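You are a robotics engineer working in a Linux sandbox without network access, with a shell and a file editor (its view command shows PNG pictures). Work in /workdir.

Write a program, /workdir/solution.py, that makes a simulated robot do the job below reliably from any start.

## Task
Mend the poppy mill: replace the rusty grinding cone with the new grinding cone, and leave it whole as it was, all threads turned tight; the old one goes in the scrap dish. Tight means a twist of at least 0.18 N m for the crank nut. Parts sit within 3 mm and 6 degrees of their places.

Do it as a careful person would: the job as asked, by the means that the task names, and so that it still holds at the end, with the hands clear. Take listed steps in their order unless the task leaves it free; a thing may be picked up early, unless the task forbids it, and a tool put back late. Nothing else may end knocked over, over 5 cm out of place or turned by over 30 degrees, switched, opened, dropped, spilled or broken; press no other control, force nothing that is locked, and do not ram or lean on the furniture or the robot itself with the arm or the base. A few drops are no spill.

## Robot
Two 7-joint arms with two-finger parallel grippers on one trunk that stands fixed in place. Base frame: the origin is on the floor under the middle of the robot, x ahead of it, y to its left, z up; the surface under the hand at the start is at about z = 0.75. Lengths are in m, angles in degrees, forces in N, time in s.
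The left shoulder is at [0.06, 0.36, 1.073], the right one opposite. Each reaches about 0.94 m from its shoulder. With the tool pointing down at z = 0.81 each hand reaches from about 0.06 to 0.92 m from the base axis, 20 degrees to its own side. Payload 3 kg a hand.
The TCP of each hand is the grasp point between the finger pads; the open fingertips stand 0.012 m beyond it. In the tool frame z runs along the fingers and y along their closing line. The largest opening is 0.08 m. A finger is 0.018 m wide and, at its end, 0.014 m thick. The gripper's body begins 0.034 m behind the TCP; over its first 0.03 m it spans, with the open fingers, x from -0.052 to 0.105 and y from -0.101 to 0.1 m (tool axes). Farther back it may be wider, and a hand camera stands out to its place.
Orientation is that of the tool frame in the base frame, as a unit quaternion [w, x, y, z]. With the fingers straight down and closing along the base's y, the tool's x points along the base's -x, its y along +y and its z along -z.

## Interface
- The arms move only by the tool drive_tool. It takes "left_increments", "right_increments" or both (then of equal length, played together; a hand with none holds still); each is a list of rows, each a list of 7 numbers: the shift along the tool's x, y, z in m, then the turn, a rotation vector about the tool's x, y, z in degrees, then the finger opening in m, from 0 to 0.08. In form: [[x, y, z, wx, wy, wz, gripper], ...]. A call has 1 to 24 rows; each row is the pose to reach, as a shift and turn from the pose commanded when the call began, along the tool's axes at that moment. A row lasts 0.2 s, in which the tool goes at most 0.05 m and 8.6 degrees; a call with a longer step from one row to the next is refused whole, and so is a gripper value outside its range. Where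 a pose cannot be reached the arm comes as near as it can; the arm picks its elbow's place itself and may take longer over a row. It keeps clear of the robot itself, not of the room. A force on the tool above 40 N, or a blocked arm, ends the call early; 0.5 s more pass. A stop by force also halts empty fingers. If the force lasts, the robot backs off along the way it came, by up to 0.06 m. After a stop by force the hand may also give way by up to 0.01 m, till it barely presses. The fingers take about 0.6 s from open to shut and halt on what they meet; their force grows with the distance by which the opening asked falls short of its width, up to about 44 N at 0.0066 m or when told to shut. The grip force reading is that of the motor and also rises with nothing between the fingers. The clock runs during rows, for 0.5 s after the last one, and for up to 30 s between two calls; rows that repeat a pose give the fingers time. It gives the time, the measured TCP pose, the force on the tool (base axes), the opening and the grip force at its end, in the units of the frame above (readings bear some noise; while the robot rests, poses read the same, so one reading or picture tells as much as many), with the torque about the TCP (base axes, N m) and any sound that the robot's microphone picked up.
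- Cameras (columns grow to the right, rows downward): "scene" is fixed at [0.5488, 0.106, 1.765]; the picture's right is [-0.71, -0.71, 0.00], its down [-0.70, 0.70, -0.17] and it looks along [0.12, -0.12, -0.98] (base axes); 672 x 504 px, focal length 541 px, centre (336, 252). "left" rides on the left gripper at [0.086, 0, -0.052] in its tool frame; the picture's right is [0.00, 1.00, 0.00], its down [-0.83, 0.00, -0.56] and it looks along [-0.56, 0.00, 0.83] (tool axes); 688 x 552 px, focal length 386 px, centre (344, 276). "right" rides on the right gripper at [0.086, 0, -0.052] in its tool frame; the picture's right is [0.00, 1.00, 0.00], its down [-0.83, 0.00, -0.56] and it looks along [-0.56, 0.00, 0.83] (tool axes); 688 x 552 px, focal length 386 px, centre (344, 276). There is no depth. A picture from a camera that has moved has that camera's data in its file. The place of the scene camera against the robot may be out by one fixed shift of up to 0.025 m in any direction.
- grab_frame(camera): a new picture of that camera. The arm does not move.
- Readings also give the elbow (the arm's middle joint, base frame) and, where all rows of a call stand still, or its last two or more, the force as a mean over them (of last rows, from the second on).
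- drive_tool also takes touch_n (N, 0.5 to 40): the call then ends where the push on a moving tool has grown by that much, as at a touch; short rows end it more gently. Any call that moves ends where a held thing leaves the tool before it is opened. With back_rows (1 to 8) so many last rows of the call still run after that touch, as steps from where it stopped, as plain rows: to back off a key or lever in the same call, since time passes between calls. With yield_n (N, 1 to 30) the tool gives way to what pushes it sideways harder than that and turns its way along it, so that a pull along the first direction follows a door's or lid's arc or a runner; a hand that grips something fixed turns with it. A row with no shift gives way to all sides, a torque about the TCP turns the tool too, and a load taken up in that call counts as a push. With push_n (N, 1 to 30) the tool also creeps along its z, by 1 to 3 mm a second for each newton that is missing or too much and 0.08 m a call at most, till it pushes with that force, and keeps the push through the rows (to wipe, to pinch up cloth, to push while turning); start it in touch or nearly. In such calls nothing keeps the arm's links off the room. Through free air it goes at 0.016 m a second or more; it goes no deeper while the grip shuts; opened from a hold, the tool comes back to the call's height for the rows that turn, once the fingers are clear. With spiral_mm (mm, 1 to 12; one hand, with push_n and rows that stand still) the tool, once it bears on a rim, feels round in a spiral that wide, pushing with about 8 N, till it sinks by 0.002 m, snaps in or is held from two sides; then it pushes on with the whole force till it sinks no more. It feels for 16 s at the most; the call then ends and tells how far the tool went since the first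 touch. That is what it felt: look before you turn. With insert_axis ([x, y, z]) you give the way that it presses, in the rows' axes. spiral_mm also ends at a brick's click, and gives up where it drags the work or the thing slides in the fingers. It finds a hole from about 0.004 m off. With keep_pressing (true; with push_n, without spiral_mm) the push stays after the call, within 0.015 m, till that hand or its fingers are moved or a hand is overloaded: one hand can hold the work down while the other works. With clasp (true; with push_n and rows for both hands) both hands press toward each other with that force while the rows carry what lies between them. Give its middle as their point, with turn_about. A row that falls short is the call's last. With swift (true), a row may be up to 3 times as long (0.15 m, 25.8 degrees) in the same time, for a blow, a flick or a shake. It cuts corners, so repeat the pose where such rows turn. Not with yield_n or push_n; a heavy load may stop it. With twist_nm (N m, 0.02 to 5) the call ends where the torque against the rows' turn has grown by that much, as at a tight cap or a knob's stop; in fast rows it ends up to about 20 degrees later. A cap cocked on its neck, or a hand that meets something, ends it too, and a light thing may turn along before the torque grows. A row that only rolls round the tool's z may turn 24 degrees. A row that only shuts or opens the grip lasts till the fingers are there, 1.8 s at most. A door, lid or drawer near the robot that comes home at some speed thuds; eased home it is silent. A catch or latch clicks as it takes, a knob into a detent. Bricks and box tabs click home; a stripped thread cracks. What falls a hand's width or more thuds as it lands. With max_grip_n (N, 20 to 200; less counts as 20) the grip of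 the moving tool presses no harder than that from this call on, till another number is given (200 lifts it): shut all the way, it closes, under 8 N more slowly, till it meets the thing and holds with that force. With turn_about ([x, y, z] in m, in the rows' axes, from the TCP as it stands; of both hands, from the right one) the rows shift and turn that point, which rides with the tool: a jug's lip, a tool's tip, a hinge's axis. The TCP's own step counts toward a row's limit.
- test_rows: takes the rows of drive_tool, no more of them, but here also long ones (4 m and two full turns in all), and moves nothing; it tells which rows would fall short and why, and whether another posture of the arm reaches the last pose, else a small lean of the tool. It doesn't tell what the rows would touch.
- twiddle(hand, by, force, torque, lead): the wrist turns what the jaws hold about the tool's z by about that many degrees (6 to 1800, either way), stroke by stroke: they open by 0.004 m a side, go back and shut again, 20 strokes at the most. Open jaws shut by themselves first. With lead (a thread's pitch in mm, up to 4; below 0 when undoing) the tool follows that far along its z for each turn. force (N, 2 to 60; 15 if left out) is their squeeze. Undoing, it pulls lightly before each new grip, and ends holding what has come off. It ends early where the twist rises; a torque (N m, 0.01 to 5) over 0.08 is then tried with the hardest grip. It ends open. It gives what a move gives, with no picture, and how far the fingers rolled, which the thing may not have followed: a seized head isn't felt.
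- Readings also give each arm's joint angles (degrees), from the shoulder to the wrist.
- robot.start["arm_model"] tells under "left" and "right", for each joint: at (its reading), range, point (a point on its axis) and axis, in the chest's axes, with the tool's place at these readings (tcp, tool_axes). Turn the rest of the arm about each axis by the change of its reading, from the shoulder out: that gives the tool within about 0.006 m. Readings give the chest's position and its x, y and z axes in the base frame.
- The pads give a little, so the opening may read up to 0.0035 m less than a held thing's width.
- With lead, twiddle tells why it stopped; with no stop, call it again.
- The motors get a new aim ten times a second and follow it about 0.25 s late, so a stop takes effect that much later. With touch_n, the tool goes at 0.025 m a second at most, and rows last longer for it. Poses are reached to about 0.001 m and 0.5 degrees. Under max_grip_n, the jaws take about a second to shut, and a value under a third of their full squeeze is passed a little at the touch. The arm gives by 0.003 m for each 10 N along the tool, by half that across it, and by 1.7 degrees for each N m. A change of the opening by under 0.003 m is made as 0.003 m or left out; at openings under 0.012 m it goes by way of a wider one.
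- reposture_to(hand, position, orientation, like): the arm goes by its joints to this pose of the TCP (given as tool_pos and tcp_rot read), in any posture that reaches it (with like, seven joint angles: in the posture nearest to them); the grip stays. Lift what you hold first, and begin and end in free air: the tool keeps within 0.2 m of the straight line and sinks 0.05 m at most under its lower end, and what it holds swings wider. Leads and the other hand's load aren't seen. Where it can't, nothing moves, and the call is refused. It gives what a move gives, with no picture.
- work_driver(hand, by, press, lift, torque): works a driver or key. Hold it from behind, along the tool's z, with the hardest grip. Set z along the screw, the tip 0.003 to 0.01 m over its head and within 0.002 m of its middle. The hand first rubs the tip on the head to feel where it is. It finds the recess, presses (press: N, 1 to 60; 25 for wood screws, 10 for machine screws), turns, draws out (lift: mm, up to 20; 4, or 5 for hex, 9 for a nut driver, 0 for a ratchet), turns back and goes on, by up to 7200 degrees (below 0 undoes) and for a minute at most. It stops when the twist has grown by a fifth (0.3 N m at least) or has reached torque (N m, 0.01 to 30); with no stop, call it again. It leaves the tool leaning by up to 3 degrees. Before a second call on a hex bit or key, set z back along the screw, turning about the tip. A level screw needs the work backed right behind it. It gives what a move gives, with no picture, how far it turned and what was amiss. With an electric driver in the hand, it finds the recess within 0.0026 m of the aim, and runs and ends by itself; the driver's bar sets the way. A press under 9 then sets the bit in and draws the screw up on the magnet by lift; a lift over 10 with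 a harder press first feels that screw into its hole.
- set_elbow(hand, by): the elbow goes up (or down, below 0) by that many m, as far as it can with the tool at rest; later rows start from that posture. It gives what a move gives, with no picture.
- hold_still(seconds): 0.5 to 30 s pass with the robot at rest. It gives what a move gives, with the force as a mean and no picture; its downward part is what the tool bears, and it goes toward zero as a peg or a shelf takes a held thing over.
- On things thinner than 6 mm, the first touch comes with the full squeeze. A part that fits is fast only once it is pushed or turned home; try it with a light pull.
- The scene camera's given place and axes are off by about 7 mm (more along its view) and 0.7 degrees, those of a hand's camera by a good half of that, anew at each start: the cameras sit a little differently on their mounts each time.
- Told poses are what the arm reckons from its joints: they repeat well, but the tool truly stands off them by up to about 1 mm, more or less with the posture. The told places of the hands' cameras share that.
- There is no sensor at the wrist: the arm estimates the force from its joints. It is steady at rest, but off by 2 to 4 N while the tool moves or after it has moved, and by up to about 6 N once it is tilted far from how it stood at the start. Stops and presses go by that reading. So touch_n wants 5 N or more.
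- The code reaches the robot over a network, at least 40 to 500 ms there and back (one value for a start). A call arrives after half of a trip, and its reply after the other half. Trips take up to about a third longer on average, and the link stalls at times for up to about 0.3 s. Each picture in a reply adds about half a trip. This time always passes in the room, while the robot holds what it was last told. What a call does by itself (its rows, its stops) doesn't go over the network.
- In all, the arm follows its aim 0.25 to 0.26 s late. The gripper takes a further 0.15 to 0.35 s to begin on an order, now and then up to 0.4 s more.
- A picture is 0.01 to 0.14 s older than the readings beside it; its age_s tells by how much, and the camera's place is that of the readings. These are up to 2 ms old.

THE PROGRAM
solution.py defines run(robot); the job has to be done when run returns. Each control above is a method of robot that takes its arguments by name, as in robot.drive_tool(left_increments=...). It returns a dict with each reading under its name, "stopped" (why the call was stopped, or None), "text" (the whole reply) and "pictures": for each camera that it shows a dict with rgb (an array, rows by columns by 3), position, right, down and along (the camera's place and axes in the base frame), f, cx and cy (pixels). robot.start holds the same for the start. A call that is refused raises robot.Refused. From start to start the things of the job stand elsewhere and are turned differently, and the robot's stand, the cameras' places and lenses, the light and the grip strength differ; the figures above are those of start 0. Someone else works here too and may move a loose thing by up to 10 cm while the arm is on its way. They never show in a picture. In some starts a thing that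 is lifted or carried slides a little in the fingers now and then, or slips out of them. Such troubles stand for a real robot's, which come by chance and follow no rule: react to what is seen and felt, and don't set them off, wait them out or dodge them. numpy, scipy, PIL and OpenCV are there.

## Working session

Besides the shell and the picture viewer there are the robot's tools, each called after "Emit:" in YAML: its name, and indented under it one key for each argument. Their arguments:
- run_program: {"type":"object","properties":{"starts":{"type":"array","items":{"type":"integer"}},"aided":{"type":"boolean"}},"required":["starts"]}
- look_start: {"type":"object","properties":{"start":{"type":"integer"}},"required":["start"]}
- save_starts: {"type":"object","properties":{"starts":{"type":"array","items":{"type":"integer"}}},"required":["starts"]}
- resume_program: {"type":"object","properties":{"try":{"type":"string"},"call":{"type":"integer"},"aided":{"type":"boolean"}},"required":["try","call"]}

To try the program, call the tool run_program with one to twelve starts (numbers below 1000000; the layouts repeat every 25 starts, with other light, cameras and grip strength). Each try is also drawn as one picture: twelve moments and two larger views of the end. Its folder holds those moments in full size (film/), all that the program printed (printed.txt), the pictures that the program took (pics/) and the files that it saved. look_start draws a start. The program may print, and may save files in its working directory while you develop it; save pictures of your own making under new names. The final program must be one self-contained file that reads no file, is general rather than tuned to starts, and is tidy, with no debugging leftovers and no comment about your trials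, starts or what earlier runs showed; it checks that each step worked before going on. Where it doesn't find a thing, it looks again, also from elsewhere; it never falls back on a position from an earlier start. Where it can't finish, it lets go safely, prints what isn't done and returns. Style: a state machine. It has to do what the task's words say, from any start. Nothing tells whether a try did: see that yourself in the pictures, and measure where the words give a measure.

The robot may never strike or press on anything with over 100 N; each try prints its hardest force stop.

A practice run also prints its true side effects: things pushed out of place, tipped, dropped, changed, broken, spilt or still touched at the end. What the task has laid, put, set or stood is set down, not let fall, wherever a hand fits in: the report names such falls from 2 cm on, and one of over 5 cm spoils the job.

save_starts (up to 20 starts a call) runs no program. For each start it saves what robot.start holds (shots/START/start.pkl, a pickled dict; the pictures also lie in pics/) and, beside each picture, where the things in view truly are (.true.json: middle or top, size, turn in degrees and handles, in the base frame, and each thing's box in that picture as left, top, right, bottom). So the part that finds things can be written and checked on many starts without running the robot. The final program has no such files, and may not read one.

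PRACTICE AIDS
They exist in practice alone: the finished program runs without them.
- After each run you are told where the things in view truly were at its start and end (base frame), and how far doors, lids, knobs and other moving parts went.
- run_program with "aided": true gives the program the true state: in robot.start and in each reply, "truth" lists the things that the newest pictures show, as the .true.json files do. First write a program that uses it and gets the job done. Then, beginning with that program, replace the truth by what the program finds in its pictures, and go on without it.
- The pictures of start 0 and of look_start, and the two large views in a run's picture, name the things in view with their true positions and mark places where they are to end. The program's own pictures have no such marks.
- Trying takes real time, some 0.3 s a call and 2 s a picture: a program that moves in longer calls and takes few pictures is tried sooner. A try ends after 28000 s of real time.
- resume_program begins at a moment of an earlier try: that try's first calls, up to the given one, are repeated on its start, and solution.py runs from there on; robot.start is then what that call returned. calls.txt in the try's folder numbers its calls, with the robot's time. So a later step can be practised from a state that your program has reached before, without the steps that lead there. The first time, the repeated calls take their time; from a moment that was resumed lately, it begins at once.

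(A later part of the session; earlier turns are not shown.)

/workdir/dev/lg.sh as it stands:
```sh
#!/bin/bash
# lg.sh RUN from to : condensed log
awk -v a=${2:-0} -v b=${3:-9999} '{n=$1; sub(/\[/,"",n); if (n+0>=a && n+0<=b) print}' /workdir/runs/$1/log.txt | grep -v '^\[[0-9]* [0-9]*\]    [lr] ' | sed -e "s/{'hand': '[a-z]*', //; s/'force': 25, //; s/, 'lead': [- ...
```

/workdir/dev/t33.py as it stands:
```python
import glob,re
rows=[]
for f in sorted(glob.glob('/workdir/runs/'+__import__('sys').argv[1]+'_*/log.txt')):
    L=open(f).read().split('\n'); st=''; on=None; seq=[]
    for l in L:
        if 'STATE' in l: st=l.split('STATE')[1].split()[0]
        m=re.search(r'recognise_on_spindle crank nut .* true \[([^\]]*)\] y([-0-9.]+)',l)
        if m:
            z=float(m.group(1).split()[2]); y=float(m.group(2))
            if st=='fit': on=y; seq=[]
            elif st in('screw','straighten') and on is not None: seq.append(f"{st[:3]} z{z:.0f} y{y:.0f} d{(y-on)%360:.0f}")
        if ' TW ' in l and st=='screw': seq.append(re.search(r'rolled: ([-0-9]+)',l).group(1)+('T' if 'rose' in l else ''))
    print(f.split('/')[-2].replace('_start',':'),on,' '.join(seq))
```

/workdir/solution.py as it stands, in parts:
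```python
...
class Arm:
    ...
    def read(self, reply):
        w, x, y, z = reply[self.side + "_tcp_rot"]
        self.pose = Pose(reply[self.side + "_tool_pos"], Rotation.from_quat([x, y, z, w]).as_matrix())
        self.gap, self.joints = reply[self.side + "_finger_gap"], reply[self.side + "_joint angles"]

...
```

Emit:
run_program:
  starts: [222,223,224,225,226,227,228,229,230,231,232,233]
  aided: true

```text
start 222: the program ran to its end; ended at 624 s after 173 calls; force stops 0; side effects: none; picture: runs/033_start222/film.png
truly, at the start (base frame, m): grinding cone middle [0.685, -0.249, 0.784], turned -54.0 degrees; bearing bridge middle [0.765, -0.08, 0.871], turned -90.0 degrees; mill crank middle [0.765, -0.121, 0.897], turned -90.0 degrees; crank nut middle [0.765, -0.08, 0.898], turned -90.0 degrees; rusty grinding cone middle [0.765, -0.08, 0.844], turned -90.0 degrees; dish top [0.71, 0.125, 0.766], turned -90.0 degrees; scrap dish middle [0.71, 0.125, 0.771], turned -90.0 degrees; poppy mill middle [0.765, -0.08, 0.832], turned -90.0 degrees
truly, at the end (base frame, m): grinding cone middle [0.765, -0.081, 0.844], turned -41.0 degrees; bearing bridge middle [0.765, -0.08, 0.871], turned -90.0 degrees; mill crank middle [0.766, -0.122, 0.897], turned -89.0 degrees; crank nut middle [0.765, -0.08, 0.898], turned 65.0 degrees; rusty grinding cone middle [0.699, 0.117, 0.788], turned -90.0 degrees; dish top [0.71, 0.125, 0.766], turned -90.0 degrees
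The mill is mended and the rusty cone lies in the scrap dish.
calls 173 clock 624

start 223: the program ran to its end; ended at 725 s after 202 calls; force stops 0; side effects: none; picture: runs/033_start223/film.png
truly, at the start (base frame, m): grinding cone middle [0.73, -0.137, 0.784], turned 6.0 degrees; bearing bridge middle [0.765, 0.02, 0.871], turned -90.0 degrees; mill crank middle [0.765, -0.022, 0.897], turned -90.0 degrees; crank nut middle [0.765, 0.02, 0.898], turned -90.0 degrees; rusty grinding cone middle [0.765, 0.02, 0.844], turned -90.0 degrees; dish top [0.71, 0.225, 0.766], turned -90.0 degrees; scrap dish middle [0.71, 0.225, 0.771], turned -90.0 degrees; poppy mill middle [0.765, 0.02, 0.832], turned -90.0 degrees
truly, at the end (base frame, m): grinding cone middle [0.765, 0.02, 0.844], turned 16.0 degrees; bearing bridge middle [0.764, 0.02, 0.871], turned -90.0 degrees; mill crank middle [0.767, -0.022, 0.897], turned -88.0 degrees; crank nut middle [0.765, 0.02, 0.898], turned -119.0 degrees; rusty grinding cone middle [0.711, 0.224, 0.788], turned -90.0 degrees; dish top [0.71, 0.225, 0.766], turned -90.0 degrees
The bearing bridge isn't where it was expected.
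The mill is mended and the rusty cone lies in the scrap dish.
calls 202 clock 725

start 224: the program ran to its end; ended at 621 s after 169 calls; force stops 0; side effects: none; picture: runs/033_start224/film.png
truly, at the start (base frame, m): grinding cone middle [0.713, -0.267, 0.784], turned -173.0 degrees; bearing bridge middle [0.765, -0.03, 0.871], turned -90.0 degrees; mill crank middle [0.765, -0.072, 0.897], turned -90.0 degrees; crank nut middle [0.765, -0.03, 0.898], turned -90.0 degrees; rusty grinding cone middle [0.765, -0.03, 0.844], turned -90.0 degrees; dish top [0.71, 0.175, 0.766], turned -90.0 degrees; scrap dish middle [0.71, 0.175, 0.771], turned -90.0 degrees
truly, at the end (base frame, m): grinding cone middle [0.765, -0.03, 0.844], turned -152.0 degrees; bearing bridge middle [0.766, -0.03, 0.871], turned -90.0 degrees; mill crank middle [0.766, -0.072, 0.897], turned -89.0 degrees; crank nut middle [0.765, -0.03, 0.898], turned 68.0 degrees; rusty grinding cone middle [0.696, 0.164, 0.788], turned -92.0 degrees; dish top [0.71, 0.175, 0.766], turned -90.0 degrees
The mill is mended and the rusty cone lies in the scrap dish.
calls 169 clock 620

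start 225: the program ran to its end; ended at 625 s after 171 calls; force stops 0; side effects: none; picture: runs/033_start225/film.png
truly, at the start (base frame, m): grinding cone middle [0.633, -0.185, 0.784], turned 134.0 degrees; bearing bridge middle [0.765, 0.02, 0.871], turned -90.0 degrees; mill crank middle [0.765, -0.021, 0.897], turned -90.0 degrees; crank nut middle [0.765, 0.02, 0.898], turned -90.0 degrees; rusty grinding cone middle [0.765, 0.02, 0.844], turned -90.0 degrees; dish top [0.71, 0.225, 0.766], turned -90.0 degrees; scrap dish middle [0.71, 0.225, 0.771], turned -90.0 degrees; poppy mill middle [0.765, 0.02, 0.832], turned -90.0 degrees
truly, at the end (base frame, m): grinding cone middle [0.765, 0.02, 0.844], turned 148.0 degrees; bearing bridge middle [0.765, 0.02, 0.871], turned -90.0 degrees; mill crank middle [0.765, -0.021, 0.897], turned -90.0 degrees; crank nut middle [0.765, 0.02, 0.898], turned -119.0 degrees; rusty grinding cone middle [0.71, 0.227, 0.788], turned -90.0 degrees; dish top [0.71, 0.225, 0.766], turned -90.0 degrees
The mill is mended and the rusty cone lies in the scrap dish.
calls 171 clock 624

start 226: the program ran to its end; ended at 654 s after 171 calls; force stops 0; side effects: none; picture: runs/033_start226/film.png
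truly, at the start (base frame, m): grinding cone middle [0.695, -0.246, 0.784], turned -116.0 degrees; bearing bridge middle [0.765, -0.08, 0.871], turned -90.0 degrees; mill crank middle [0.765, -0.121, 0.897], turned -90.0 degrees; crank nut middle [0.765, -0.08, 0.898], turned -90.0 degrees; rusty grinding cone middle [0.765, -0.08, 0.844], turned -90.0 degrees; dish top [0.71, 0.125, 0.766], turned -90.0 degrees; scrap dish middle [0.71, 0.125, 0.771], turned -90.0 degrees; poppy mill middle [0.765, -0.08, 0.832], turned -90.0 degrees
truly, at the end (base frame, m): grinding cone middle [0.765, -0.08, 0.844], turned -107.0 degrees; bearing bridge middle [0.764, -0.08, 0.871], turned -90.0 degrees; mill crank middle [0.765, -0.122, 0.897], turned -91.0 degrees; crank nut middle [0.765, -0.08, 0.898], turned 60.0 degrees; rusty grinding cone middle [0.699, 0.117, 0.788], turned -90.0 degrees; dish top [0.71, 0.125, 0.766], turned -90.0 degrees
The mill is mended and the rusty cone lies in the scrap dish.
calls 171 clock 653

start 227: the program ran to its end; ended at 687 s after 216 calls; force stops 0; side effects: none; picture: runs/033_start227/film.png
truly, at the start (base frame, m): grinding cone middle [0.696, -0.208, 0.784], turned 126.0 degrees; bearing bridge middle [0.765, 0.02, 0.871], turned -90.0 degrees; mill crank middle [0.765, -0.022, 0.897], turned -90.0 degrees; crank nut middle [0.765, 0.02, 0.898], turned -90.0 degrees; rusty grinding cone middle [0.765, 0.02, 0.844], turned -90.0 degrees; dish top [0.71, 0.225, 0.766], turned -90.0 degrees; poppy mill middle [0.765, 0.02, 0.832], turned -90.0 degrees; scrap dish middle [0.71, 0.225, 0.771], turned -90.0 degrees; mill work board middle [0.795, 0.02, 0.756], turned -90.0 degrees
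truly, at the end (base frame, m): grinding cone middle [0.765, 0.02, 0.844], turned 135.0 degrees; bearing bridge middle [0.765, 0.02, 0.871], turned -90.0 degrees; mill crank middle [0.766, -0.021, 0.897], turned -89.0 degrees; crank nut middle [0.765, 0.02, 0.898], turned -118.0 degrees; rusty grinding cone middle [0.711, 0.224, 0.788], turned -90.0 degrees; dish top [0.71, 0.225, 0.766], turned -90.0 degrees
The new grinding cone isn't where it was expected.
The crank nut hasn't come tight.
The crank has turned away from its place.
The mill is mended and the rusty cone lies in the scrap dish.
calls 216 clock 687

start 228: the program ran to its end; ended at 622 s after 177 calls; force stops 0; side effects: none; picture: runs/033_start228/film.png
truly, at the start (base frame, m): grinding cone middle [0.638, -0.216, 0.784], turned 92.0 degrees; bearing bridge middle [0.765, -0.08, 0.871], turned -90.0 degrees; mill crank middle [0.765, -0.122, 0.897], turned -90.0 degrees; crank nut middle [0.765, -0.08, 0.898], turned -90.0 degrees; rusty grinding cone middle [0.765, -0.08, 0.844], turned -90.0 degrees; dish top [0.71, 0.125, 0.766], turned -90.0 degrees; scrap dish middle [0.71, 0.125, 0.771], turned -90.0 degrees; poppy mill middle [0.765, -0.08, 0.832], turned -90.0 degrees
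truly, at the end (base frame, m): grinding cone middle [0.765, -0.08, 0.844], turned 108.0 degrees; bearing bridge middle [0.766, -0.08, 0.871], turned -90.0 degrees; mill crank middle [0.766, -0.122, 0.897], turned -88.0 degrees; crank nut middle [0.765, -0.08, 0.898], turned 65.0 degrees; rusty grinding cone middle [0.7, 0.117, 0.788], turned -90.0 degrees; dish top [0.71, 0.125, 0.766], turned -90.0 degrees
The crank nut hasn't come tight.
The mill is mended and the rusty cone lies in the scrap dish.
calls 177 clock 622

start 229: the program ran to its end; ended at 594 s after 172 calls; force stops 0; side effects: none; picture: runs/033_start229/film.png
truly, at the start (base frame, m): grinding cone middle [0.705, -0.199, 0.784], turned 165.0 degrees; bearing bridge middle [0.765, -0.08, 0.871], turned -90.0 degrees; mill crank middle [0.765, -0.121, 0.897], turned -90.0 degrees; crank nut middle [0.765, -0.08, 0.898], turned -90.0 degrees; rusty grinding cone middle [0.765, -0.08, 0.844], turned -90.0 degrees; dish top [0.71, 0.125, 0.766], turned -90.0 degrees; scrap dish middle [0.71, 0.125, 0.771], turned -90.0 degrees
truly, at the end (base frame, m): grinding cone middle [0.765, -0.08, 0.844], turned 167.0 degrees; bearing bridge middle [0.766, -0.08, 0.871], turned -90.0 degrees; mill crank middle [0.765, -0.122, 0.897], turned -90.0 degrees; crank nut middle [0.765, -0.08, 0.898], turned 64.0 degrees; rusty grinding cone middle [0.699, 0.117, 0.788], turned -82.0 degrees; dish top [0.71, 0.125, 0.766], turned -90.0 degrees
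The mill is mended and the rusty cone lies in the scrap dish.
calls 172 clock 593

start 230: the program ran to its end; ended at 584 s after 170 calls; force stops 0; side effects: none; picture: runs/033_start230/film.png
truly, at the start (base frame, m): grinding cone middle [0.645, -0.118, 0.784], turned 54.0 degrees; bearing bridge middle [0.765, -0.08, 0.871], turned -90.0 degrees; mill crank middle [0.765, -0.122, 0.897], turned -90.0 degrees; crank nut middle [0.765, -0.08, 0.898], turned -90.0 degrees; rusty grinding cone middle [0.765, -0.08, 0.844], turned -90.0 degrees; dish top [0.71, 0.125, 0.766], turned -90.0 degrees; poppy mill middle [0.765, -0.08, 0.832], turned -90.0 degrees; mill work board middle [0.795, -0.08, 0.756], turned -90.0 degrees; scrap dish middle [0.71, 0.125, 0.771], turned -90.0 degrees
truly, at the end (base frame, m): grinding cone middle [0.765, -0.08, 0.844], turned 54.0 degrees; bearing bridge middle [0.764, -0.08, 0.871], turned -90.0 degrees; mill crank middle [0.764, -0.122, 0.897], turned -91.0 degrees; crank nut middle [0.765, -0.08, 0.898], turned 11.0 degrees; rusty grinding cone middle [0.7, 0.118, 0.788], turned -81.0 degrees; dish top [0.71, 0.125, 0.766], turned -90.0 degrees
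The mill is mended and the rusty cone lies in the scrap dish.
calls 170 clock 584

start 231: the program ran to its end; ended at 611 s after 171 calls; force stops 0; side effects: none; picture: runs/033_start231/film.png
truly, at the start (base frame, m): grinding cone middle [0.699, -0.057, 0.784], turned 158.0 degrees; bearing bridge middle [0.765, 0.07, 0.871], turned -90.0 degrees; mill crank middle [0.765, 0.028, 0.897], turned -90.0 degrees; crank nut middle [0.765, 0.07, 0.898], turned -90.0 degrees; rusty grinding cone middle [0.765, 0.07, 0.844], turned -90.0 degrees; dish top [0.71, 0.275, 0.766], turned -90.0 degrees; scrap dish middle [0.71, 0.275, 0.771], turned -90.0 degrees
truly, at the end (base frame, m): grinding cone middle [0.765, 0.07, 0.844], turned 168.0 degrees; bearing bridge middle [0.766, 0.07, 0.871], turned -90.0 degrees; mill crank middle [0.765, 0.028, 0.897], turned -90.0 degrees; crank nut middle [0.765, 0.07, 0.898], turned -117.0 degrees; rusty grinding cone middle [0.71, 0.275, 0.788], turned -90.0 degrees; dish top [0.71, 0.275, 0.766], turned -90.0 degrees
The mill is mended and the rusty cone lies in the scrap dish.
calls 171 clock 611

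start 232: the program ran to its end; ended at 699 s after 206 calls; force stops 0; side effects: none; picture: runs/033_start232/film.png
truly, at the start (base frame, m): grinding cone middle [0.642, -0.051, 0.784], turned 161.0 degrees; bearing bridge middle [0.765, 0.02, 0.871], turned -90.0 degrees; mill crank middle [0.765, -0.022, 0.897], turned -90.0 degrees; crank nut middle [0.765, 0.02, 0.898], turned -90.0 degrees; rusty grinding cone middle [0.765, 0.02, 0.844], turned -90.0 degrees; dish top [0.71, 0.225, 0.766], turned -90.0 degrees; scrap dish middle [0.71, 0.225, 0.771], turned -90.0 degrees; poppy mill middle [0.765, 0.02, 0.832], turned -90.0 degrees
truly, at the end (base frame, m): grinding cone middle [0.765, 0.02, 0.844], turned 178.0 degrees; bearing bridge middle [0.766, 0.02, 0.871], turned -90.0 degrees; mill crank middle [0.764, -0.022, 0.897], turned -91.0 degrees; crank nut middle [0.765, 0.02, 0.898], turned -118.0 degrees; rusty grinding cone middle [0.711, 0.223, 0.788], turned -90.0 degrees; dish top [0.71, 0.225, 0.766], turned -90.0 degrees
The new grinding cone isn't where it was expected.
The mill is mended and the rusty cone lies in the scrap dish.
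calls 206 clock 698

start 233: the program ran to its end; ended at 688 s after 203 calls; force stops 0; side effects: none; picture: runs/033_start233/film.png
truly, at the start (base frame, m): grinding cone middle [0.785, -0.051, 0.784], turned -112.0 degrees; bearing bridge middle [0.815, 0.12, 0.871], turned -90.0 degrees; mill crank middle [0.815, 0.078, 0.897], turned -90.0 degrees; crank nut middle [0.815, 0.12, 0.898], turned -90.0 degrees; rusty grinding cone middle [0.815, 0.12, 0.844], turned -90.0 degrees; dish top [0.76, 0.325, 0.766], turned -90.0 degrees
truly, at the end (base frame, m): grinding cone middle [0.815, 0.12, 0.844], turned -112.0 degrees; bearing bridge middle [0.815, 0.12, 0.871], turned -90.0 degrees; mill crank middle [0.816, 0.078, 0.897], turned -90.0 degrees; crank nut middle [0.815, 0.12, 0.898], turned -108.0 degrees; rusty grinding cone middle [0.758, 0.325, 0.788], turned -98.0 degrees; dish top [0.76, 0.325, 0.766], turned -90.0 degrees
The bearing bridge slipped out of the fingers.
The mill is mended and the rusty cone lies in the scrap dish.
calls 203 clock 688
```

```bash
cd /workdir; sed -i "s#glob.glob('/workdir/runs/03\[012\]_\*/log.txt')+glob.glob('/workdir/runs/02\[56\]_\*/log.txt')#glob.glob('/workdir/runs/'+__import__('sys').argv[1]+'_*/log.txt')#" dev/t33.py; python dev/t33.py 033; for s in 233 227 228; do n=$(grep -n 'STATE screw' runs/033_start$s/log.txt | head -1 | sed -E 's/^[0-9]+:\[([0-9]+).*/\1/'); echo == $s; dev/lg.sh 033_start$s $n 9999 220 | grep -v -e follow_mill -e END | head -16; done
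```

```text
033:222 -180.0 1030 900 326T scr z898 y65 d245
033:223 -1.0 1060 900 326T scr z898 y-119 d242
033:224 -177.0 1050 900 325T scr z898 y68 d245
033:225 -1.0 1080 890 326T scr z898 y-119 d242
033:226 179.0 1030 890 364T scr z898 y60 d241
033:227 -2.0 1060 900 scr z899 y-161 d201 320T scr z898 y-118 d244
033:228 -180.0 1030 900 scr z899 y58 d238 326T scr z898 y65 d245
033:229 -180.0 1030 900 325T scr z898 y64 d244
033:230 129.0 1030 900 326T scr z898 y11 d242
033:231 0.0 1060 900 325T scr z898 y-117 d243
033:232 -1.0 1060 900 325T scr z898 y-118 d243
033:233 8.0 1080 900 301T scr z898 y-108 d244
== 233
[191 503] spindle crank nut q0.96 [815.1 120. 898.3] y-90.0 t0.3 ERR [ 0.1 -0. 0.3] true [815. 120. 906.] y8.0 t0
[191 503] STATE screw crank nut
[194 574] TW 'by': 1800, 'torque': 0.28 -> [814.6 120.5 908.7] f[-0.2 -0.8 0.7] gap42.5 gf0.1 q7 -193.4 ['fingers rolled: 1080.0', 'strokes: 7']
[195 639] TW 'by': 1800, 'torque': 0.28 -> [815.3 119.9 905.6] f[-1. 0.3 0.5] gap42.3 gf0.0 q7 -194.1 ['fingers rolled: 900.0', 'strokes: 6']
[196 677] TW 'by': 935, 'torque': 0.28 -> [815.8 120.4 905.2] f[1. 0.9 0.7] gap42.7 gf0.0 q7 -107.2 ['fingers rolled: 301.0', 'strokes: 4', 'stopped: the twist at the wrist rose to the torque asked for']
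[199 679] spindle crank nut q0.96 [815.2 120. 890.2] y-90.0 t0.3 ERR [0.3 0.1 0.2] true [815. 120. 898.] y-108.0 t0
[199 679] spindle crank q0.65 [815.3 119.5 875.3] y-89.9 t0.5 ERR [-0.8 0.2 -0.5] true [816. 78. 897.] y-90.0 t0 colNone (0.3s)
[199 679] STATE inspect crank nut
[201 684] spindle bridge q0.97 [815.7 119.8 867. ] y-89.9 t0.6 ERR [ 0.7 -0.2 0.5] true [815. 120. 871.] y-90.0 t0
[201 684] spindle crank q0.88 [815.6 120. 876.7] y-88.3 t1.2 ERR [0.4 0.5 0.5] true [816. 78. 897.] y-90.0 t0
[201 684] spindle crank nut q0.93 [815.4 119.9 889.9] y-90.0 t0.3 ERR [ 0.4 -0.1 -0.1] true [815. 120. 898.] y-108.0 t0
[203 688] fit_dish q0.99 [762.8 324.2 762.2] y0.8 t0.0 true None (0.1s)
== 227
[187 479] spindle crank nut q0.91 [765.8 20.2 897.9] y-89.9 t0.4 ERR [ 0.8 0.2 -0.1] true [765. 20. 906.] y-2.0 t0
[187 479] STATE screw crank nut
[190 549] TW 'by': 1800, 'torque': 0.28 -> [765.7 20.2 906.6] f[-0.6 -0.4 0.5] gap39.6 gf0.0 q7 -192.2 ['fingers rolled: 1060.0', 'strokes: 7']
[191 611] TW 'by': 1154, 'torque': 0.28 -> [765.2 20.8 903.1] f[-0.3 0.5 2.3] gap40.0 gf0.1 q7 -192.8 ['fingers rolled: 900.0', 'strokes: 6']
[194 613] spindle crank nut q0.93 [765.8 20. 891.6] y-89.9 t0.4 ERR [0.9 0. 0.6] true [765. 20. 899.] y-161.0 t0
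[194 613] spindle crank q0.94 [765.7 20.8 877.2] y-116.1 t1.1 ERR [1.1 0.4 0.6] true [746. -17. 897.] y-116.0 t3
[194 613] MISHAP The crank nut hasn't come tight.
[194 613] STATE straighten crank nut
[194 613] MISHAP The crank has turned away from its place.
[204 636] STATE screw crank
[209 676] TW 'by': 870, 'torque': 0.28 -> [765.6 20.6 903.6] f[-0.3 -0.6 0.8] gap42.5 gf0.0 q7 -103.8 ['fingers rolled: 320.0', 'strokes: 4', 'stopped: the twist at the wrist rose to the torque asked for']
[212 678] spindle crank nut q0.69 [765.7 20.5 890.1] y-89.9 t0.7 ERR [0.7 0.6 0.1] true [765. 20. 898.] y-118.0 t0
[212 678] spindle crank q0.81 [765.4 20.6 876. ] y-89.2 t0.2 ERR [ 0.1 0.1 -0. ] true [766. -21. 897.] y-89.0 t0
[212 678] STATE inspect crank nut
[214 683] spindle bridge q0.96 [766. 20.5 867.8] y-89.9 t0.7 ERR [0.9 0.5 1.3] true [765. 20. 871.] y-90.0 t0
[214 683] spindle crank q0.87 [765.7 20.4 875.8] y-89.6 t0.7 ERR [0.2 0.1 0. ] true [766. -21. 897.] y-89.0 t0
== 228
[160 433] spindle crank nut q0.94 [764.3 -80.8 897.6] y-90.3 t0.5 ERR [-0.7 -0.7 -0.4] true [765. -80. 906.] y-180.0 t0
[160 433] STATE screw crank nut
[163 503] TW 'by': 1800, 'torque': 0.28 -> [764.8 -80. 906.6] f[0. 1.3 0.9] gap42.2 gf0.0 q7 107.7 ['fingers rolled: 1030.0', 'strokes: 7']
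[164 567] TW 'by': 1313, 'torque': 0.28 -> [764.6 -80.4 901.9] f[-0.2 1. -0.2] gap42.5 gf0.0 q7 107.7 ['fingers rolled: 900.0', 'strokes: 6']
[167 570] spindle crank nut q0.89 [764.5 -80.8 891.1] y-90.3 t1.0 ERR [-0.4 -0.7 0.1] true [765. -80. 899.] y58.0 t0
[167 570] spindle crank q0.86 [764.6 -80.9 876.5] y-88.4 t0.1 ERR [-0.3 -0.4 0.5] true [ 766. -122. 897.] y-88.0 t0
[167 570] MISHAP The crank nut hasn't come tight.
[167 570] STATE screw crank nut
[170 612] TW 'by': 890, 'torque': 0.28 -> [764.4 -79.5 903.8] f[-0.8 0.9 -0.9] gap41.6 gf0.1 q7 67.2 ['fingers rolled: 326.0', 'strokes: 4', 'stopped: the twist at the wrist rose to the torque asked for']
[173 614] spindle crank nut q0.95 [764.5 -80.6 890.2] y-90.3 t0.2 ERR [-0.5 -0.6 0.2] true [765. -80. 898.] y65.0 t0
[173 614] spindle crank q0.65 [764.5 -80.7 877.1] y-88.5 t0.9 ERR [-0.6 0.2 1.6] true [ 766. -122. 897.] y-88.0 t0 colNone (0.2s)
[173 614] STATE inspect crank nut
[175 618] spindle bridge q0.98 [764.9 -80.7 866.9] y-90.6 t0.9 ERR [-1.1 -0.6 0.4] true [766. -80. 871.] y-90.0 t0
[175 618] spindle crank q0.90 [764.6 -81. 876.9] y-88.5 t1.7 ERR [-0.9 -0.4 1. ] true [ 766. -122. 897.] y-88.0 t0
[175 618] spindle crank nut q0.94 [764.5 -81. 889.7] y-90.3 t0.6 ERR [-0.5 -0.9 -0.3] true [765. -80. 898.] y65.0 t0
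[177 622] fit_dish q0.99 [712.2 124.8 761.9] y-0.5 t0.0 true None (0.1s)
```

```bash
cd /workdir/dev; cat build.sh; ./build.sh; cd ..; wc -l solution.py; grep -n -E "open\(|pickle|truth|hook|import |\.json|os\." solution.py | head -40; python -c "import ast;ast.parse(open('solution.py').read());print('ok')"
```

```text
#!/bin/bash
cd /workdir/dev
cat src/*.py > /workdir/solution.py
for f in "$@"; do cat $f >> /workdir/solution.py; done
python -m py_compile /workdir/solution.py && wc -l /workdir/solution.py
1951 /workdir/solution.py
1951 solution.py
7:import collections
8:import copy
9:import itertools
11:import cv2
12:import numpy as np
13:from numpy.lib.stride_tricks import sliding_window_view
14:from scipy.spatial.transform import Rotation
ok
```

```bash
cd /workdir; sed -n 1,520p solution.py
```

```text
"""Mends the poppy mill: a new grinding cone goes in, the rusty one goes to the scrap dish.

Things are found by fitting edge models of them to the pictures. A state machine takes the parts off and puts
them back one by one; it looks before each grasp and each fit, and checks each step before the next.
"""

import collections
import copy
import itertools

import cv2
import numpy as np
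from numpy.lib.stride_tricks import sliding_window_view
from scipy.spatial.transform import Rotation

MM = 0.001
UP = np.array([0.0, 0.0, 1.0])


# ---------------------------------------------------------------- geometry

def vec(*values):
    return np.array(values, float)


def unit(v):
    return v / max(np.linalg.norm(v), 1e-12)


def span(a, b):
    """Distance between two places, seen from above."""
    return float(np.hypot(a[0] - b[0], a[1] - b[1]))


def wrap(degrees, period=360.0):
    return (degrees + period / 2) % period - period / 2


def turn(rotvec):
    """Rotation matrix of a rotation vector in degrees."""
    return cv2.Rodrigues(np.radians(np.asarray(rotvec, float)))[0]


def turn_of(matrix):
    return Rotation.from_matrix(matrix).as_rotvec(degrees=True)


def about_z(degrees):
    return turn([0, 0, degrees])


def angle_between(a, b):
    return float(np.degrees(np.arctan2(np.linalg.norm(np.cross(a, b)), a @ b)))


def swing(a, b):
    """The shortest rotation that takes the direction a to b."""
    axis = np.cross(a, b)
    if np.linalg.norm(axis) < 1e-9:
        axis = np.cross(a, [0.36, 0.8, 0.48])
    return turn(unit(axis) * angle_between(a, b))


def grid(*axes):
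    return np.stack(np.meshgrid(*axes, indexing="ij"), axis=-1).reshape(-1, len(axes)).astype(float)


def ticks(half, step):
    n = int(round(half / step))
    return np.arange(-n, n + 1) * step


class Pose:
    def __init__(self, p=(0, 0, 0), R=None):
        self.p = np.array(p, float)
        self.R = np.eye(3) if R is None else np.array(R, float)

    def __matmul__(self, other):
        return Pose(self.p + self.R @ other.p, self.R @ other.R)

    def __call__(self, points):
        return np.asarray(points, float) @ self.R.T + self.p

    def inverse(self):
        return Pose(-self.R.T @ self.p, self.R.T)

    def shifted(self, by):
        return Pose(self.p + by, self.R)

    def raised(self, by):
        return self.shifted(UP * by)

    def at_height(self, z):
        return self.raised(z - self.p[2])

    def turned(self, degrees):
        """Turned about the vertical through its origin."""
        return Pose(self.p, about_z(degrees) @ self.R)

    def nudged(self, step):
        """Shifted (m) and turned (degrees) along and about its own axes."""
        return self @ Pose(step[:3], turn(step[3:6]))

    @property
    def axis(self):
        return self.R[:, 2]

    @property
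    def yaw(self):
        x = swing(self.axis, UP) @ self.R[:, 0]
        return float(np.degrees(np.arctan2(x[1], x[0])))

    @property
    def tilt(self):
        return angle_between(self.axis, UP)


def alike(a, b, distance, degrees):
    return np.linalg.norm(a.p - b.p) < distance and (a.R * b.R).sum() > 1 + 2 * np.cos(np.radians(degrees))


# ---------------------------------------------------------------- shapes (built in mm, kept in m)

class Shape:
    """A rigid thing: the edges that pictures show of it, and the convex solids that it fills."""

    def __init__(self):
        self.points, self.tangents, self.weights = np.zeros((0, 3)), np.zeros((0, 3)), np.zeros(0)
        self.normals, self.offsets, self.firsts = np.zeros((0, 3)), np.zeros(0), []
        self.rounds = []

    def edges(self, points, tangents, weight):
        self.points = np.vstack([self.points, points * MM])
        self.tangents = np.vstack([self.tangents, np.broadcast_to(tangents, points.shape)])
        self.weights = np.append(self.weights, np.full(len(points), float(weight)))
        return self

    def circle(self, r, z, n, at=(0, 0), arc=(0, 360), weight=1):
        a = np.radians(arc[0] + (np.arange(n) + 0.5) * (arc[1] - arc[0]) / n)
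        points = np.c_[at[0] + r * np.cos(a), at[1] + r * np.sin(a), np.full(n, z)]
        return self.edges(points, np.c_[-np.sin(a), np.cos(a), np.zeros(n)], weight)

    def line(self, a, b, n, weight=1):
        a, b = vec(*a), vec(*b)
        return self.edges(a + np.outer((np.arange(n) + 0.5) / n, b - a), unit(b - a), weight)

    def rectangle(self, half_x, half_y, z, n, corner, weight=1):
        for s in (-1, 1):
            self.line((corner - half_x, s * half_y, z), (half_x - corner, s * half_y, z), n, weight)
            self.line((s * half_x, corner - half_y, z), (s * half_x, half_y - corner, z), n, weight)
        return self

    def solid(self, normals, offsets):
        lengths = np.linalg.norm(normals, axis=1)
        self.firsts.append(len(self.offsets))
        self.normals = np.vstack([self.normals, normals / lengths[:, None]])
        self.offsets = np.append(self.offsets, offsets / lengths * MM)
        return self

    def box(self, a, b):
        return self.solid(np.vstack([np.eye(3), -np.eye(3)]), np.r_[np.maximum(a, b), -np.minimum(a, b)])

    def round(self, r0, z0, r1, z1, n=0, at=(0, 0), weight=1):
        """A solid of revolution, with n edge points on each side of its outline."""
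        slope = (r1 - r0) / (z1 - z0)
        a = np.radians(np.arange(0, 360, 22.5))
        sides = np.c_[np.cos(a), np.sin(a), np.full(len(a), -slope)]
        if n:
            self.rounds.append((r0 * MM, z0 * MM, r1 * MM, z1 * MM, n, vec(*at) * MM, weight))
        return self.solid(np.vstack([sides, UP, -UP]), np.r_[0.98 * r0 - slope * z0 + sides[:, :2] @ at, z1, -z0])

    def wall(self, r0, z0, r1, z1, thickness):
        """A round wall, hollow within; the radii are those of its inner face."""
        slope = (r1 - r0) / (z1 - z0)
        for a in np.arange(0, 360, 22.5):
            faces = [vec(-1, 0, slope), vec(1, 0, -slope), vec(-0.2, 1, 0), vec(-0.2, -1, 0), UP, -UP]
            inner = r0 - slope * z0
            self.solid(np.array(faces) @ about_z(a).T, vec(-inner, inner + thickness, 0, 0, z1, -z0))
        return self

    def distance(self, points):
        """Distance of each point from the solids, on the safe side; below zero within them."""
        return np.maximum.reduceat(points @ self.normals.T - self.offsets, self.firsts, axis=1).min(axis=1)

    def last_hit(self, starts, ends):
        """How far along each line (0 to 1) it last leaves a solid; 0 where it meets none."""
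        room = self.offsets - 0.3 * MM - starts @ self.normals.T
        rate = (ends - starts) @ self.normals.T
        t = room / np.where(np.abs(rate) < 1e-12, 1e-12, rate)
        enter = np.maximum.reduceat(np.where(rate < -1e-12, t, 0), self.firsts, axis=1)
        leave = np.minimum.reduceat(np.where(rate >= -1e-12, t, 1), self.firsts, axis=1)
        return np.where(np.maximum(enter, 0) < leave, np.minimum(leave, 1), 0).max(axis=1)

    def hides(self, points, eye):
        return self.last_hit(points, eye) > 0 if self.firsts else np.zeros(len(points), bool)

    def outline(self, eye):
        """Points, tangents and weights of the edges that an eye sees; all in the shape's own frame."""
        points, tangents, weights = [self.points], [self.tangents], [self.weights]
        for r0, z0, r1, z1, n, at, weight in self.rounds:
            away = eye[:2] - at
            cosine = (r0 + (r1 - r0) / (z1 - z0) * (eye[2] - z0)) / max(np.linalg.norm(away), 1e-9)
            for s in (-1, 1) if abs(cosine) < 0.9 else ():
                a = np.arctan2(away[1], away[0]) + s * np.arccos(cosine)
                out = vec(np.cos(a), np.sin(a))
                low, high = np.r_[at + r0 * out, z0], np.r_[at + r1 * out, z1]
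                points.append(low + np.outer((np.arange(n) + 0.5) / n, high - low))
                tangents.append(np.tile(unit(high - low), (n, 1)))
                weights.append(np.full(n, float(weight)))
        points = np.vstack(points)
        seen = ~self.hides(points, eye)
        return points[seen], np.vstack(tangents)[seen], np.concatenate(weights)[seen]


def pad_edges(gap):
    """The dark finger pads in the tool's frame, as the hand's camera sees them."""
    shape = Shape()
    for s in (-1, 1):
        y = s * (gap / 2 / MM + vec(1.5, 2, 6.5, 7.88, 8.98))
        shape.line((9.89, y[1], 8.65), (9.89, y[3], 8.65), 8).line((9.89, y[4], -4), (9.89, y[4], 8), 10)
        shape.line((7, y[3], -6.22), (-6, y[3], -6.22), 10).line((-7.4, y[0], -6.22), (-7.4, y[2], -6.22), 8)
        shape.line((9.89, y[1], -6.22), (9.89, y[2], -6.22), 4, 0.5)
    return shape


def finger_boxes(gap):
    """Opposite corners (mm) of the boxes that the fingers fill in the tool's frame."""
    half = gap / 2 / MM
    return [(vec(-8.5, s * (half + inner), low), vec(10.5, s * (half + outer), high)) for s in (-1, 1)
            for inner, outer, low, high in ((0, 14.5, -7, 9.5), (8, 26, -20, -6), (14, 32, -34, -20))]


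def fingers_shape(gap):
    """The room that the fingers take up, with points all over them."""
    shape, half = Shape(), gap / 2 / MM
    for s in (-1, 1):
        for inner, outer, low, high in ((0, 14, -7, 12), (8, 24, -20, -7), (14, 30, -34, -20)):
            a, b = vec(-9, s * (half + inner), low), vec(9, s * (half + outer), high)
            shape.box(a, b).edges(grid(np.linspace(a[0], b[0], 3), np.linspace(a[1], b[1], 3), [high]), UP, 0)
    return shape


def palm_shape():
    """The gripper's body with its camera, and the wrist behind it."""
    bevels = [(-0.82, 0, 0.57), (0.62, 0, 0.79), (0, 0.64, 0.77), (0, -0.64, 0.77)]
    shape = Shape().solid(np.vstack([np.eye(3), -np.eye(3), bevels]), vec(105, 101, -34, 52, 101, 150, 18, 21, 34, 34))
    for z, low, high, half in ((-34, -46, 78, 93), (-43, -52, 89, 101), (-56, -52, 105, 101), (-90, -52, 105, 101)):
        shape.edges(grid(np.linspace(low, high, 7), np.linspace(-half, half, 9), [z]), UP, 0)
    return shape.round(65, -290, 65, -120).circle(65, -120, 12).circle(65, -205, 12).circle(65, -290, 12)


def mill_shape():
    """The mill without its loose parts: origin under the spindle, x toward the crank's side of the bridge."""
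    shape = Shape().circle(57.93, 104.93, 56).circle(54.85, 104.93, 56).circle(57.98, 99.3, 56)
    shape.rectangle(74.85, 74.85, 7.4, 8, 8, 0.5).rectangle(61.85, 61.85, 58, 8, 8, 0.5)
    shape.box((-74, -74, 0), (74, 74, 7.4)).box((-61.5, -61.5, 0), (61.5, 61.5, 58)).round(26, 58, 26, 76)
    shape.wall(23.8, 76, 55.2, 101, 3).wall(55.2, 99.6, 55.2, 105, 1.5).round(4, 60, 4, 140)
    for s in (-1, 1):
        shape.box((s * 58, -8, 98), (s * 76, 8, 105)).round(3, 105, 2, 114, at=(s * 67, 0))
        shape.line((s * 76, -8, 105), (s * 76, 8, 105), 3, 0).circle(1.7, 114, 2, (s * 67, 0), weight=0)
    return shape.circle(2.7, 140, 8, weight=0)


def dish_shape():
    shape = Shape().rectangle(54.6, 54.6, 17, 10, 16).rectangle(51.8, 51.8, 17.6, 10, 16, 0.5)
    for k, at in enumerate(((39, 39), (-39, 39), (-39, -39), (39, -39))):
        shape.circle(15.6, 17, 4, at, (90 * k, 90 * k + 90))
    for s in (-1, 1):
        shape.box((s * 52, -50, 0), (s * 54, 50, 17)).box((-50, s * 52, 0), (50, s * 54, 17))
    return shape.box((-50, -50, 0), (50, 50, 4))


def cone_shape():
    shape = Shape().circle(8.35, 44, 28).circle(9, 43.2, 20).circle(4.5, 43.6, 20).circle(12, 22, 20).circle(21, 0.2, 36)
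    return shape.round(8.97, 22, 8.97, 43.2, 8).round(9, 43.2, 8.4, 43.85).round(21, 0.2, 12, 22, 4, weight=0.5)


def bridge_shape():
    shape = Shape().circle(4.45, 9, 16).circle(4.45, 0, 16).box((-67, -11, 0), (67, 11, 9))
    for s in (-1, 1):
        for z in (0, 9):
            shape.line((-66, s * 11.05, z), (66, s * 11.05, z), 16, 0.6)
            shape.circle(11, z, 10, (s * 67, 0), (-90 * s, 180 - 90 * s)).circle(3.45, z, 12, (s * 67, 0))
        shape.round(11, 0, 11, 9, at=(s * 67, 0))
    return shape


def crank_shape():
    shape = Shape().circle(10.35, 14, 32).circle(11, 13.2, 24).circle(4.5, 13.6, 16).circle(11, 0.5, 24)
    shape.round(11, 0.5, 11, 13.2, 4).round(11, 13.2, 10.4, 13.85).box((10, -6.5, 0.3), (89, 6.5, 4))
    for s in (-1, 1):
        shape.line((13, s * 7, 3.8), (70, s * 7, 3.8), 14).line((13, s * 5.75, 5), (70, s * 5.75, 5), 7)
    shape.circle(11.8, 13, 8, (82, 0), weight=0).circle(11.8, 35, 8, (82, 0), weight=0).circle(7, 0.3, 4, (82, 0), weight=0)
    shape.circle(7.7, 42, 16, (82, 0)).round(11.8, 13, 11.8, 35, 7, (82, 0))
    return shape.round(11.8, 35, 7.8, 42, 2, (82, 0)).round(7.5, 6, 11.8, 13, 2, (82, 0))


def nut_shape():
    shape = Shape().circle(13.72, 16, 36).circle(4.25, 16, 16).circle(13.8, 6, 36).circle(4.25, 0, 16)
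    return shape.round(13.75, 6, 13.75, 16, 4).round(7.2, 0, 7.2, 6, 2).circle(7.2, 0, 20)


PALM, MILL, DISH = palm_shape(), mill_shape(), dish_shape()
CONE, BRIDGE, CRANK, NUT = cone_shape(), bridge_shape(), crank_shape(), nut_shape()
BOARD = Shape().rectangle(340, 165, -1, 16, 10).box((-340, -165, -12), (340, 165, -1))


# ---------------------------------------------------------------- pictures

def sample(image, uv):
    """Bilinear look-up at pixel places of shape (rows, columns, 2); zero outside the picture."""
    uv = uv.astype(np.float32, copy=False)
    if not uv.size:
        return np.zeros(uv.shape[:2] + image.shape[2:], np.float32)
    return np.concatenate([cv2.remap(image, uv[i:i + 30000], None, cv2.INTER_LINEAR) for i in range(0, len(uv), 30000)])


def told_camera(picture):
    u, _, v = np.linalg.svd(np.c_[picture["right"], picture["down"], picture["along"]])
    return Pose(picture["position"], u @ v)


class View:
    """One picture, brightened if dim, with its camera; that of a hand also knows where the tool and its fingers stood."""

    def __init__(self, picture, camera, tool=None, gap=0.0):
        white = max(float(np.percentile(picture["rgb"][::4, ::4], 95)), 60.0)
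        self.white = max(white, 180.0)
        self.rgb = np.asarray(picture["rgb"], np.float32) * (self.white / white)
        self.smooth = cv2.GaussianBlur(self.rgb, (0, 0), 0.7)
        self.camera, self.tool, self.gap = camera, tool, gap
        self.f = float(picture["f"])
        self.centre = vec(picture["cx"] - 0.5, picture["cy"] - 0.5)
        self.size = vec(self.rgb.shape[1], self.rgb.shape[0])
        self.free = np.ones(self.rgb.shape[:2], np.float32)
        self.bare, self.fields = self, {}

    def masked(self):
        """The same view with the fingers blanked out; it keeps this one as bare."""
        view = copy.copy(self)
        view.bare, view.free, view.fields = self, self.free.copy(), {}
        for a, b in finger_boxes(self.gap):
            corners = self.project(self.tool(grid(*zip(a, b)) * MM))
            cv2.fillConvexPoly(view.free, cv2.convexHull(np.round(corners).astype(np.int32)), 0)
        return view

    def project(self, points, camera=None):
        camera = camera or self.camera
        q = (points - camera.p) @ camera.R
        return self.centre + self.f * q[..., :2] / np.maximum(q[..., 2:], 1e-3)

    def ground(self, uv, z):
        """Where the rays of these pixels meet the level plane at height z."""
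        xy = (np.asarray(uv, float) - self.centre) / self.f
        rays = np.concatenate([xy, np.ones(xy.shape[:-1] + (1,))], axis=-1) @ self.camera.R.T
        return self.camera.p + rays * (z - self.camera.p[2]) / rays[..., 2:]

    def pixel(self, point):
        """The width that a pixel covers at that point."""
        return float(np.linalg.norm(point - self.camera.p)) / self.f

    def sees(self, points, others=()):
        uv = self.project(points)
        seen = ((uv > 3) & (uv < self.size - 4)).all(axis=1) & (sample(self.free, uv[None])[0] > 0.9)
        for shape, pose in others:
            back = pose.inverse()
            seen &= ~shape.hides(back(points), back(self.camera.p))
        return seen

    def edges(self, shape, pose):
        """The shape's outline from here: points in its own frame, their pixels, pixel normals and weights."""
        points, tangents, weights = shape.outline(pose.inverse()(self.camera.p))
        uv = self.project(pose(points))
        along = self.project(pose(points + 0.1 * MM * tangents)) - uv
        along /= np.maximum(np.linalg.norm(along, axis=1, keepdims=True), 1e-9)
        return points, uv, np.c_[-along[:, 1], along[:, 0]], weights

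    def field(self, blur):
        """Edge direction at each pixel as cosine and sine of twice its angle, fading where the edge is faint."""
        if 0 not in self.fields:
            image = np.log(cv2.GaussianBlur(self.rgb, (0, 0), 1.0) + 40)
            gx, gy = (cv2.Sobel(image, -1, *d, scale=0.125) for d in ((1, 0), (0, 1)))
            xx, yy, xy = (gx * gx).mean(axis=2), (gy * gy).mean(axis=2), (gx * gy).mean(axis=2)
            self.fields[0] = np.dstack([xx - yy, 2 * xy]) * (self.free / (xx + yy + 0.012 ** 2))[..., None]
        if blur not in self.fields:
            self.fields[blur] = cv2.GaussianBlur(self.fields[0], (0, 0), blur)
        return self.fields[blur]

    def agreement(self, uv, normals, blur=0):
        """From -1 to 1 for each place: how well the picture shows an edge with that normal there."""
        field = sample(self.field(blur), uv)
        x, y = normals.astype(np.float32).T
        return field[..., 0] * (x * x - y * y) + field[..., 1] * (2 * x * y)

    def edge_offsets(self, uv, normals, reach):
        """Distance along each normal to the likeliest edge within reach, and how clear that edge is."""
        steps = np.arange(-reach - 1, reach + 1.01, 0.5)
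        line = uv[:, None] + steps[None, :, None] * normals[:, None]
        side = np.c_[-normals[:, 1], normals[:, 0]][:, None]
        profile = sum(sample(self.smooth, line + k * side) for k in (-1.2, 0, 1.2)) / 3
        slope = np.linalg.norm(profile[:, 2:] - profile[:, :-2], axis=2)
        contrast = (slope / (profile[:, 1:-1].mean(axis=2) + 40))[:, 1:-1]
        middle = slope[:, 1:-1]
        clear = ((middle >= slope[:, :-2]) & (middle > slope[:, 2:])) * contrast / (contrast + 0.06)
        rows = np.arange(len(uv))
        best = (clear * np.exp(-0.5 * (steps[2:-2] / (0.8 * reach)) ** 2)).argmax(axis=1)
        a, b, c = (slope[rows, best + k] for k in range(3))
        fraction = np.clip(0.5 * (a - c) / np.minimum(a - 2 * b + c, -1e-6), -0.5, 0.5)
        return steps[2:-2][best] + 0.5 * fraction, clear[rows, best] ** 2

    def colour(self, points, others=()):
        """The median colour at those of the points that are in sight, or None."""
        points = points[self.sees(points, others)]
        return np.median(sample(self.smooth, self.project(points)[None])[0], axis=0) if len(points) else None


def sweep(view, shape, pose, shifts, blur=0, stride=1):
    """How well the shape's edges agree with the picture, for each shift of its pose."""
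    points, _, normals, weights = (values[::stride] for values in view.edges(shape, pose))
    q = ((pose(points) - view.camera.p) @ view.camera.R).astype(np.float32)
    moves = (shifts @ view.camera.R).astype(np.float32)
    scale = np.float32(view.f) / np.maximum(q[:, 2] + moves[:, 2:], np.float32(1e-3))
    uv = np.dstack([(q[:, k] + moves[:, k:k + 1]) * scale + np.float32(view.centre[k]) for k in (0, 1)])
    return view.agreement(uv, normals, blur) @ (weights / max(weights.sum(), 1)).astype(np.float32)


def support(views, shape, pose, others=()):
    """From 0 to 1: how much of the shape's outline the pictures show at this pose."""
    found = total = 0.0
    for view in views:
        points, uv, normals, weights = view.edges(shape, pose)
        seen = view.sees(pose(points), others)
        near = uv[None] + vec(-0.8, 0, 0.8)[:, None, None] * normals[None]
        found += np.clip(view.agreement(near, normals).max(axis=0), -0.3, 0.8) / 0.8 @ (weights * seen)
        total += max(weights @ seen, 0.6 * weights.sum())
    return found / max(total, 1e-9)


def adjust(poses, spreads, sightings, reaches):
    """Moves the poses till the pictures' edges fit; spreads tell how far each may be off (m, degrees).

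    sightings(poses) lists what is seen as (view, camera, shape, pose, things in the way).
    """
    spreads = np.concatenate(spreads)
    free = np.flatnonzero(spreads)
    x = np.zeros(len(spreads))

    def moved(x):
        return [pose.nudged((x * spreads)[6 * i:6 * i + 6]) for i, pose in enumerate(poses)]

    for reach in reaches:
        probes = [sightings(moved(x + 0.01 * np.eye(len(x))[k])) for k in free]
        hessian, gradient = np.eye(len(free)), -x[free]
        for i, (view, camera, shape, pose, others) in enumerate(sightings(moved(x))):
            view.camera = camera
            edges = view.edges(shape, pose)
            seen = view.sees(pose(edges[0]), others)
            if not seen.any():
                continue
            points, uv, normals, weights = (a[seen] for a in edges)
            offsets, clear = view.edge_offsets(uv, normals, reach)
            weights = 2 * weights * clear / (1 + (offsets / (0.4 * reach)) ** 2) ** 2
            slopes = np.array([((view.project(probe[i][3](points), probe[i][1]) - uv) * normals).sum(axis=1) / 0.01
                               for probe in probes])
            hessian += (slopes * weights) @ slopes.T
            gradient += (slopes * weights) @ offsets
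        x[free] += np.linalg.solve(hessian, gradient)
    return moved(x)


def spread(level, height, tilt, yaw):
    return vec(level * MM, level * MM, height * MM, tilt, tilt, yaw)


def refine(views, shape, pose, spreads, others=(), reaches=(5, 4, 3, 2, 2), pivot=None):
    """The pose that fits the views best; it moves along and about the axes of the pivot."""
    pivot = pivot or Pose(pose.p)
    rest = pivot.inverse() @ pose
    return adjust([pivot], [spreads], lambda moved: [(v, v.camera, shape, moved[0] @ rest, others) for v in views],
                  reaches)[0] @ rest


def hunt(view, shape, poses, radius, keep, coarse=2.0):
    """The best of the given poses, each shifted over the level within radius: a list of (score, pose)."""
    found = []
    for pose in poses:
        step = coarse * view.pixel(pose.p)
        tiles = int(np.ceil(radius / (45 * step)))
        half = radius / tiles
        shifts = grid(ticks(half, step), ticks(half, step), [0])
        for middle in grid(*2 * [np.linspace(half - radius, radius - half, tiles)], [0]):
            uv = view.project(pose.p + middle)
            if (uv < -130).any() or (uv > view.size + 130).any():
                continue
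            scores = sweep(view, shape, pose.shifted(middle), shifts, coarse / 2 if coarse > 1.2 else 0)
            for _ in range(min(keep, 3)):
                best = scores.argmax()
                found.append((float(scores[best]), pose.shifted(middle + shifts[best])))
                scores[np.abs(shifts - shifts[best]).max(axis=1) < 4.5 * step] = -1
    return distinct(found, shape, keep, 4 * coarse * view.pixel(poses[0].p))


def distinct(found, shape, keep, apart):
    """The best finds that don't repeat each other."""
    kept, probe = [], shape.points[::max(1, len(shape.points) // 16)]
    for score, pose in sorted(found, key=lambda find: -find[0]):
        if all(np.linalg.norm(pose(probe) - other(probe), axis=1).max() > apart for _, other in kept):
            kept.append((score, pose))
            if len(kept) == keep:
                break
    return kept


# ---------------------------------------------------------------- finding things

def calibrate_eye(view):
    """The true place of a hand's camera in the tool's frame, from where it shows the finger pads."""
    pads, told = pad_edges(view.gap), view.camera
    shifts = grid(ticks(12 * MM, 0.6 * MM), ticks(12 * MM, 0.6 * MM), ticks(16 * MM, 1.6 * MM)) @ told.R.T
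    shift = shifts[sweep(view, pads, view.tool, shifts, 1.2).argmax()]
```

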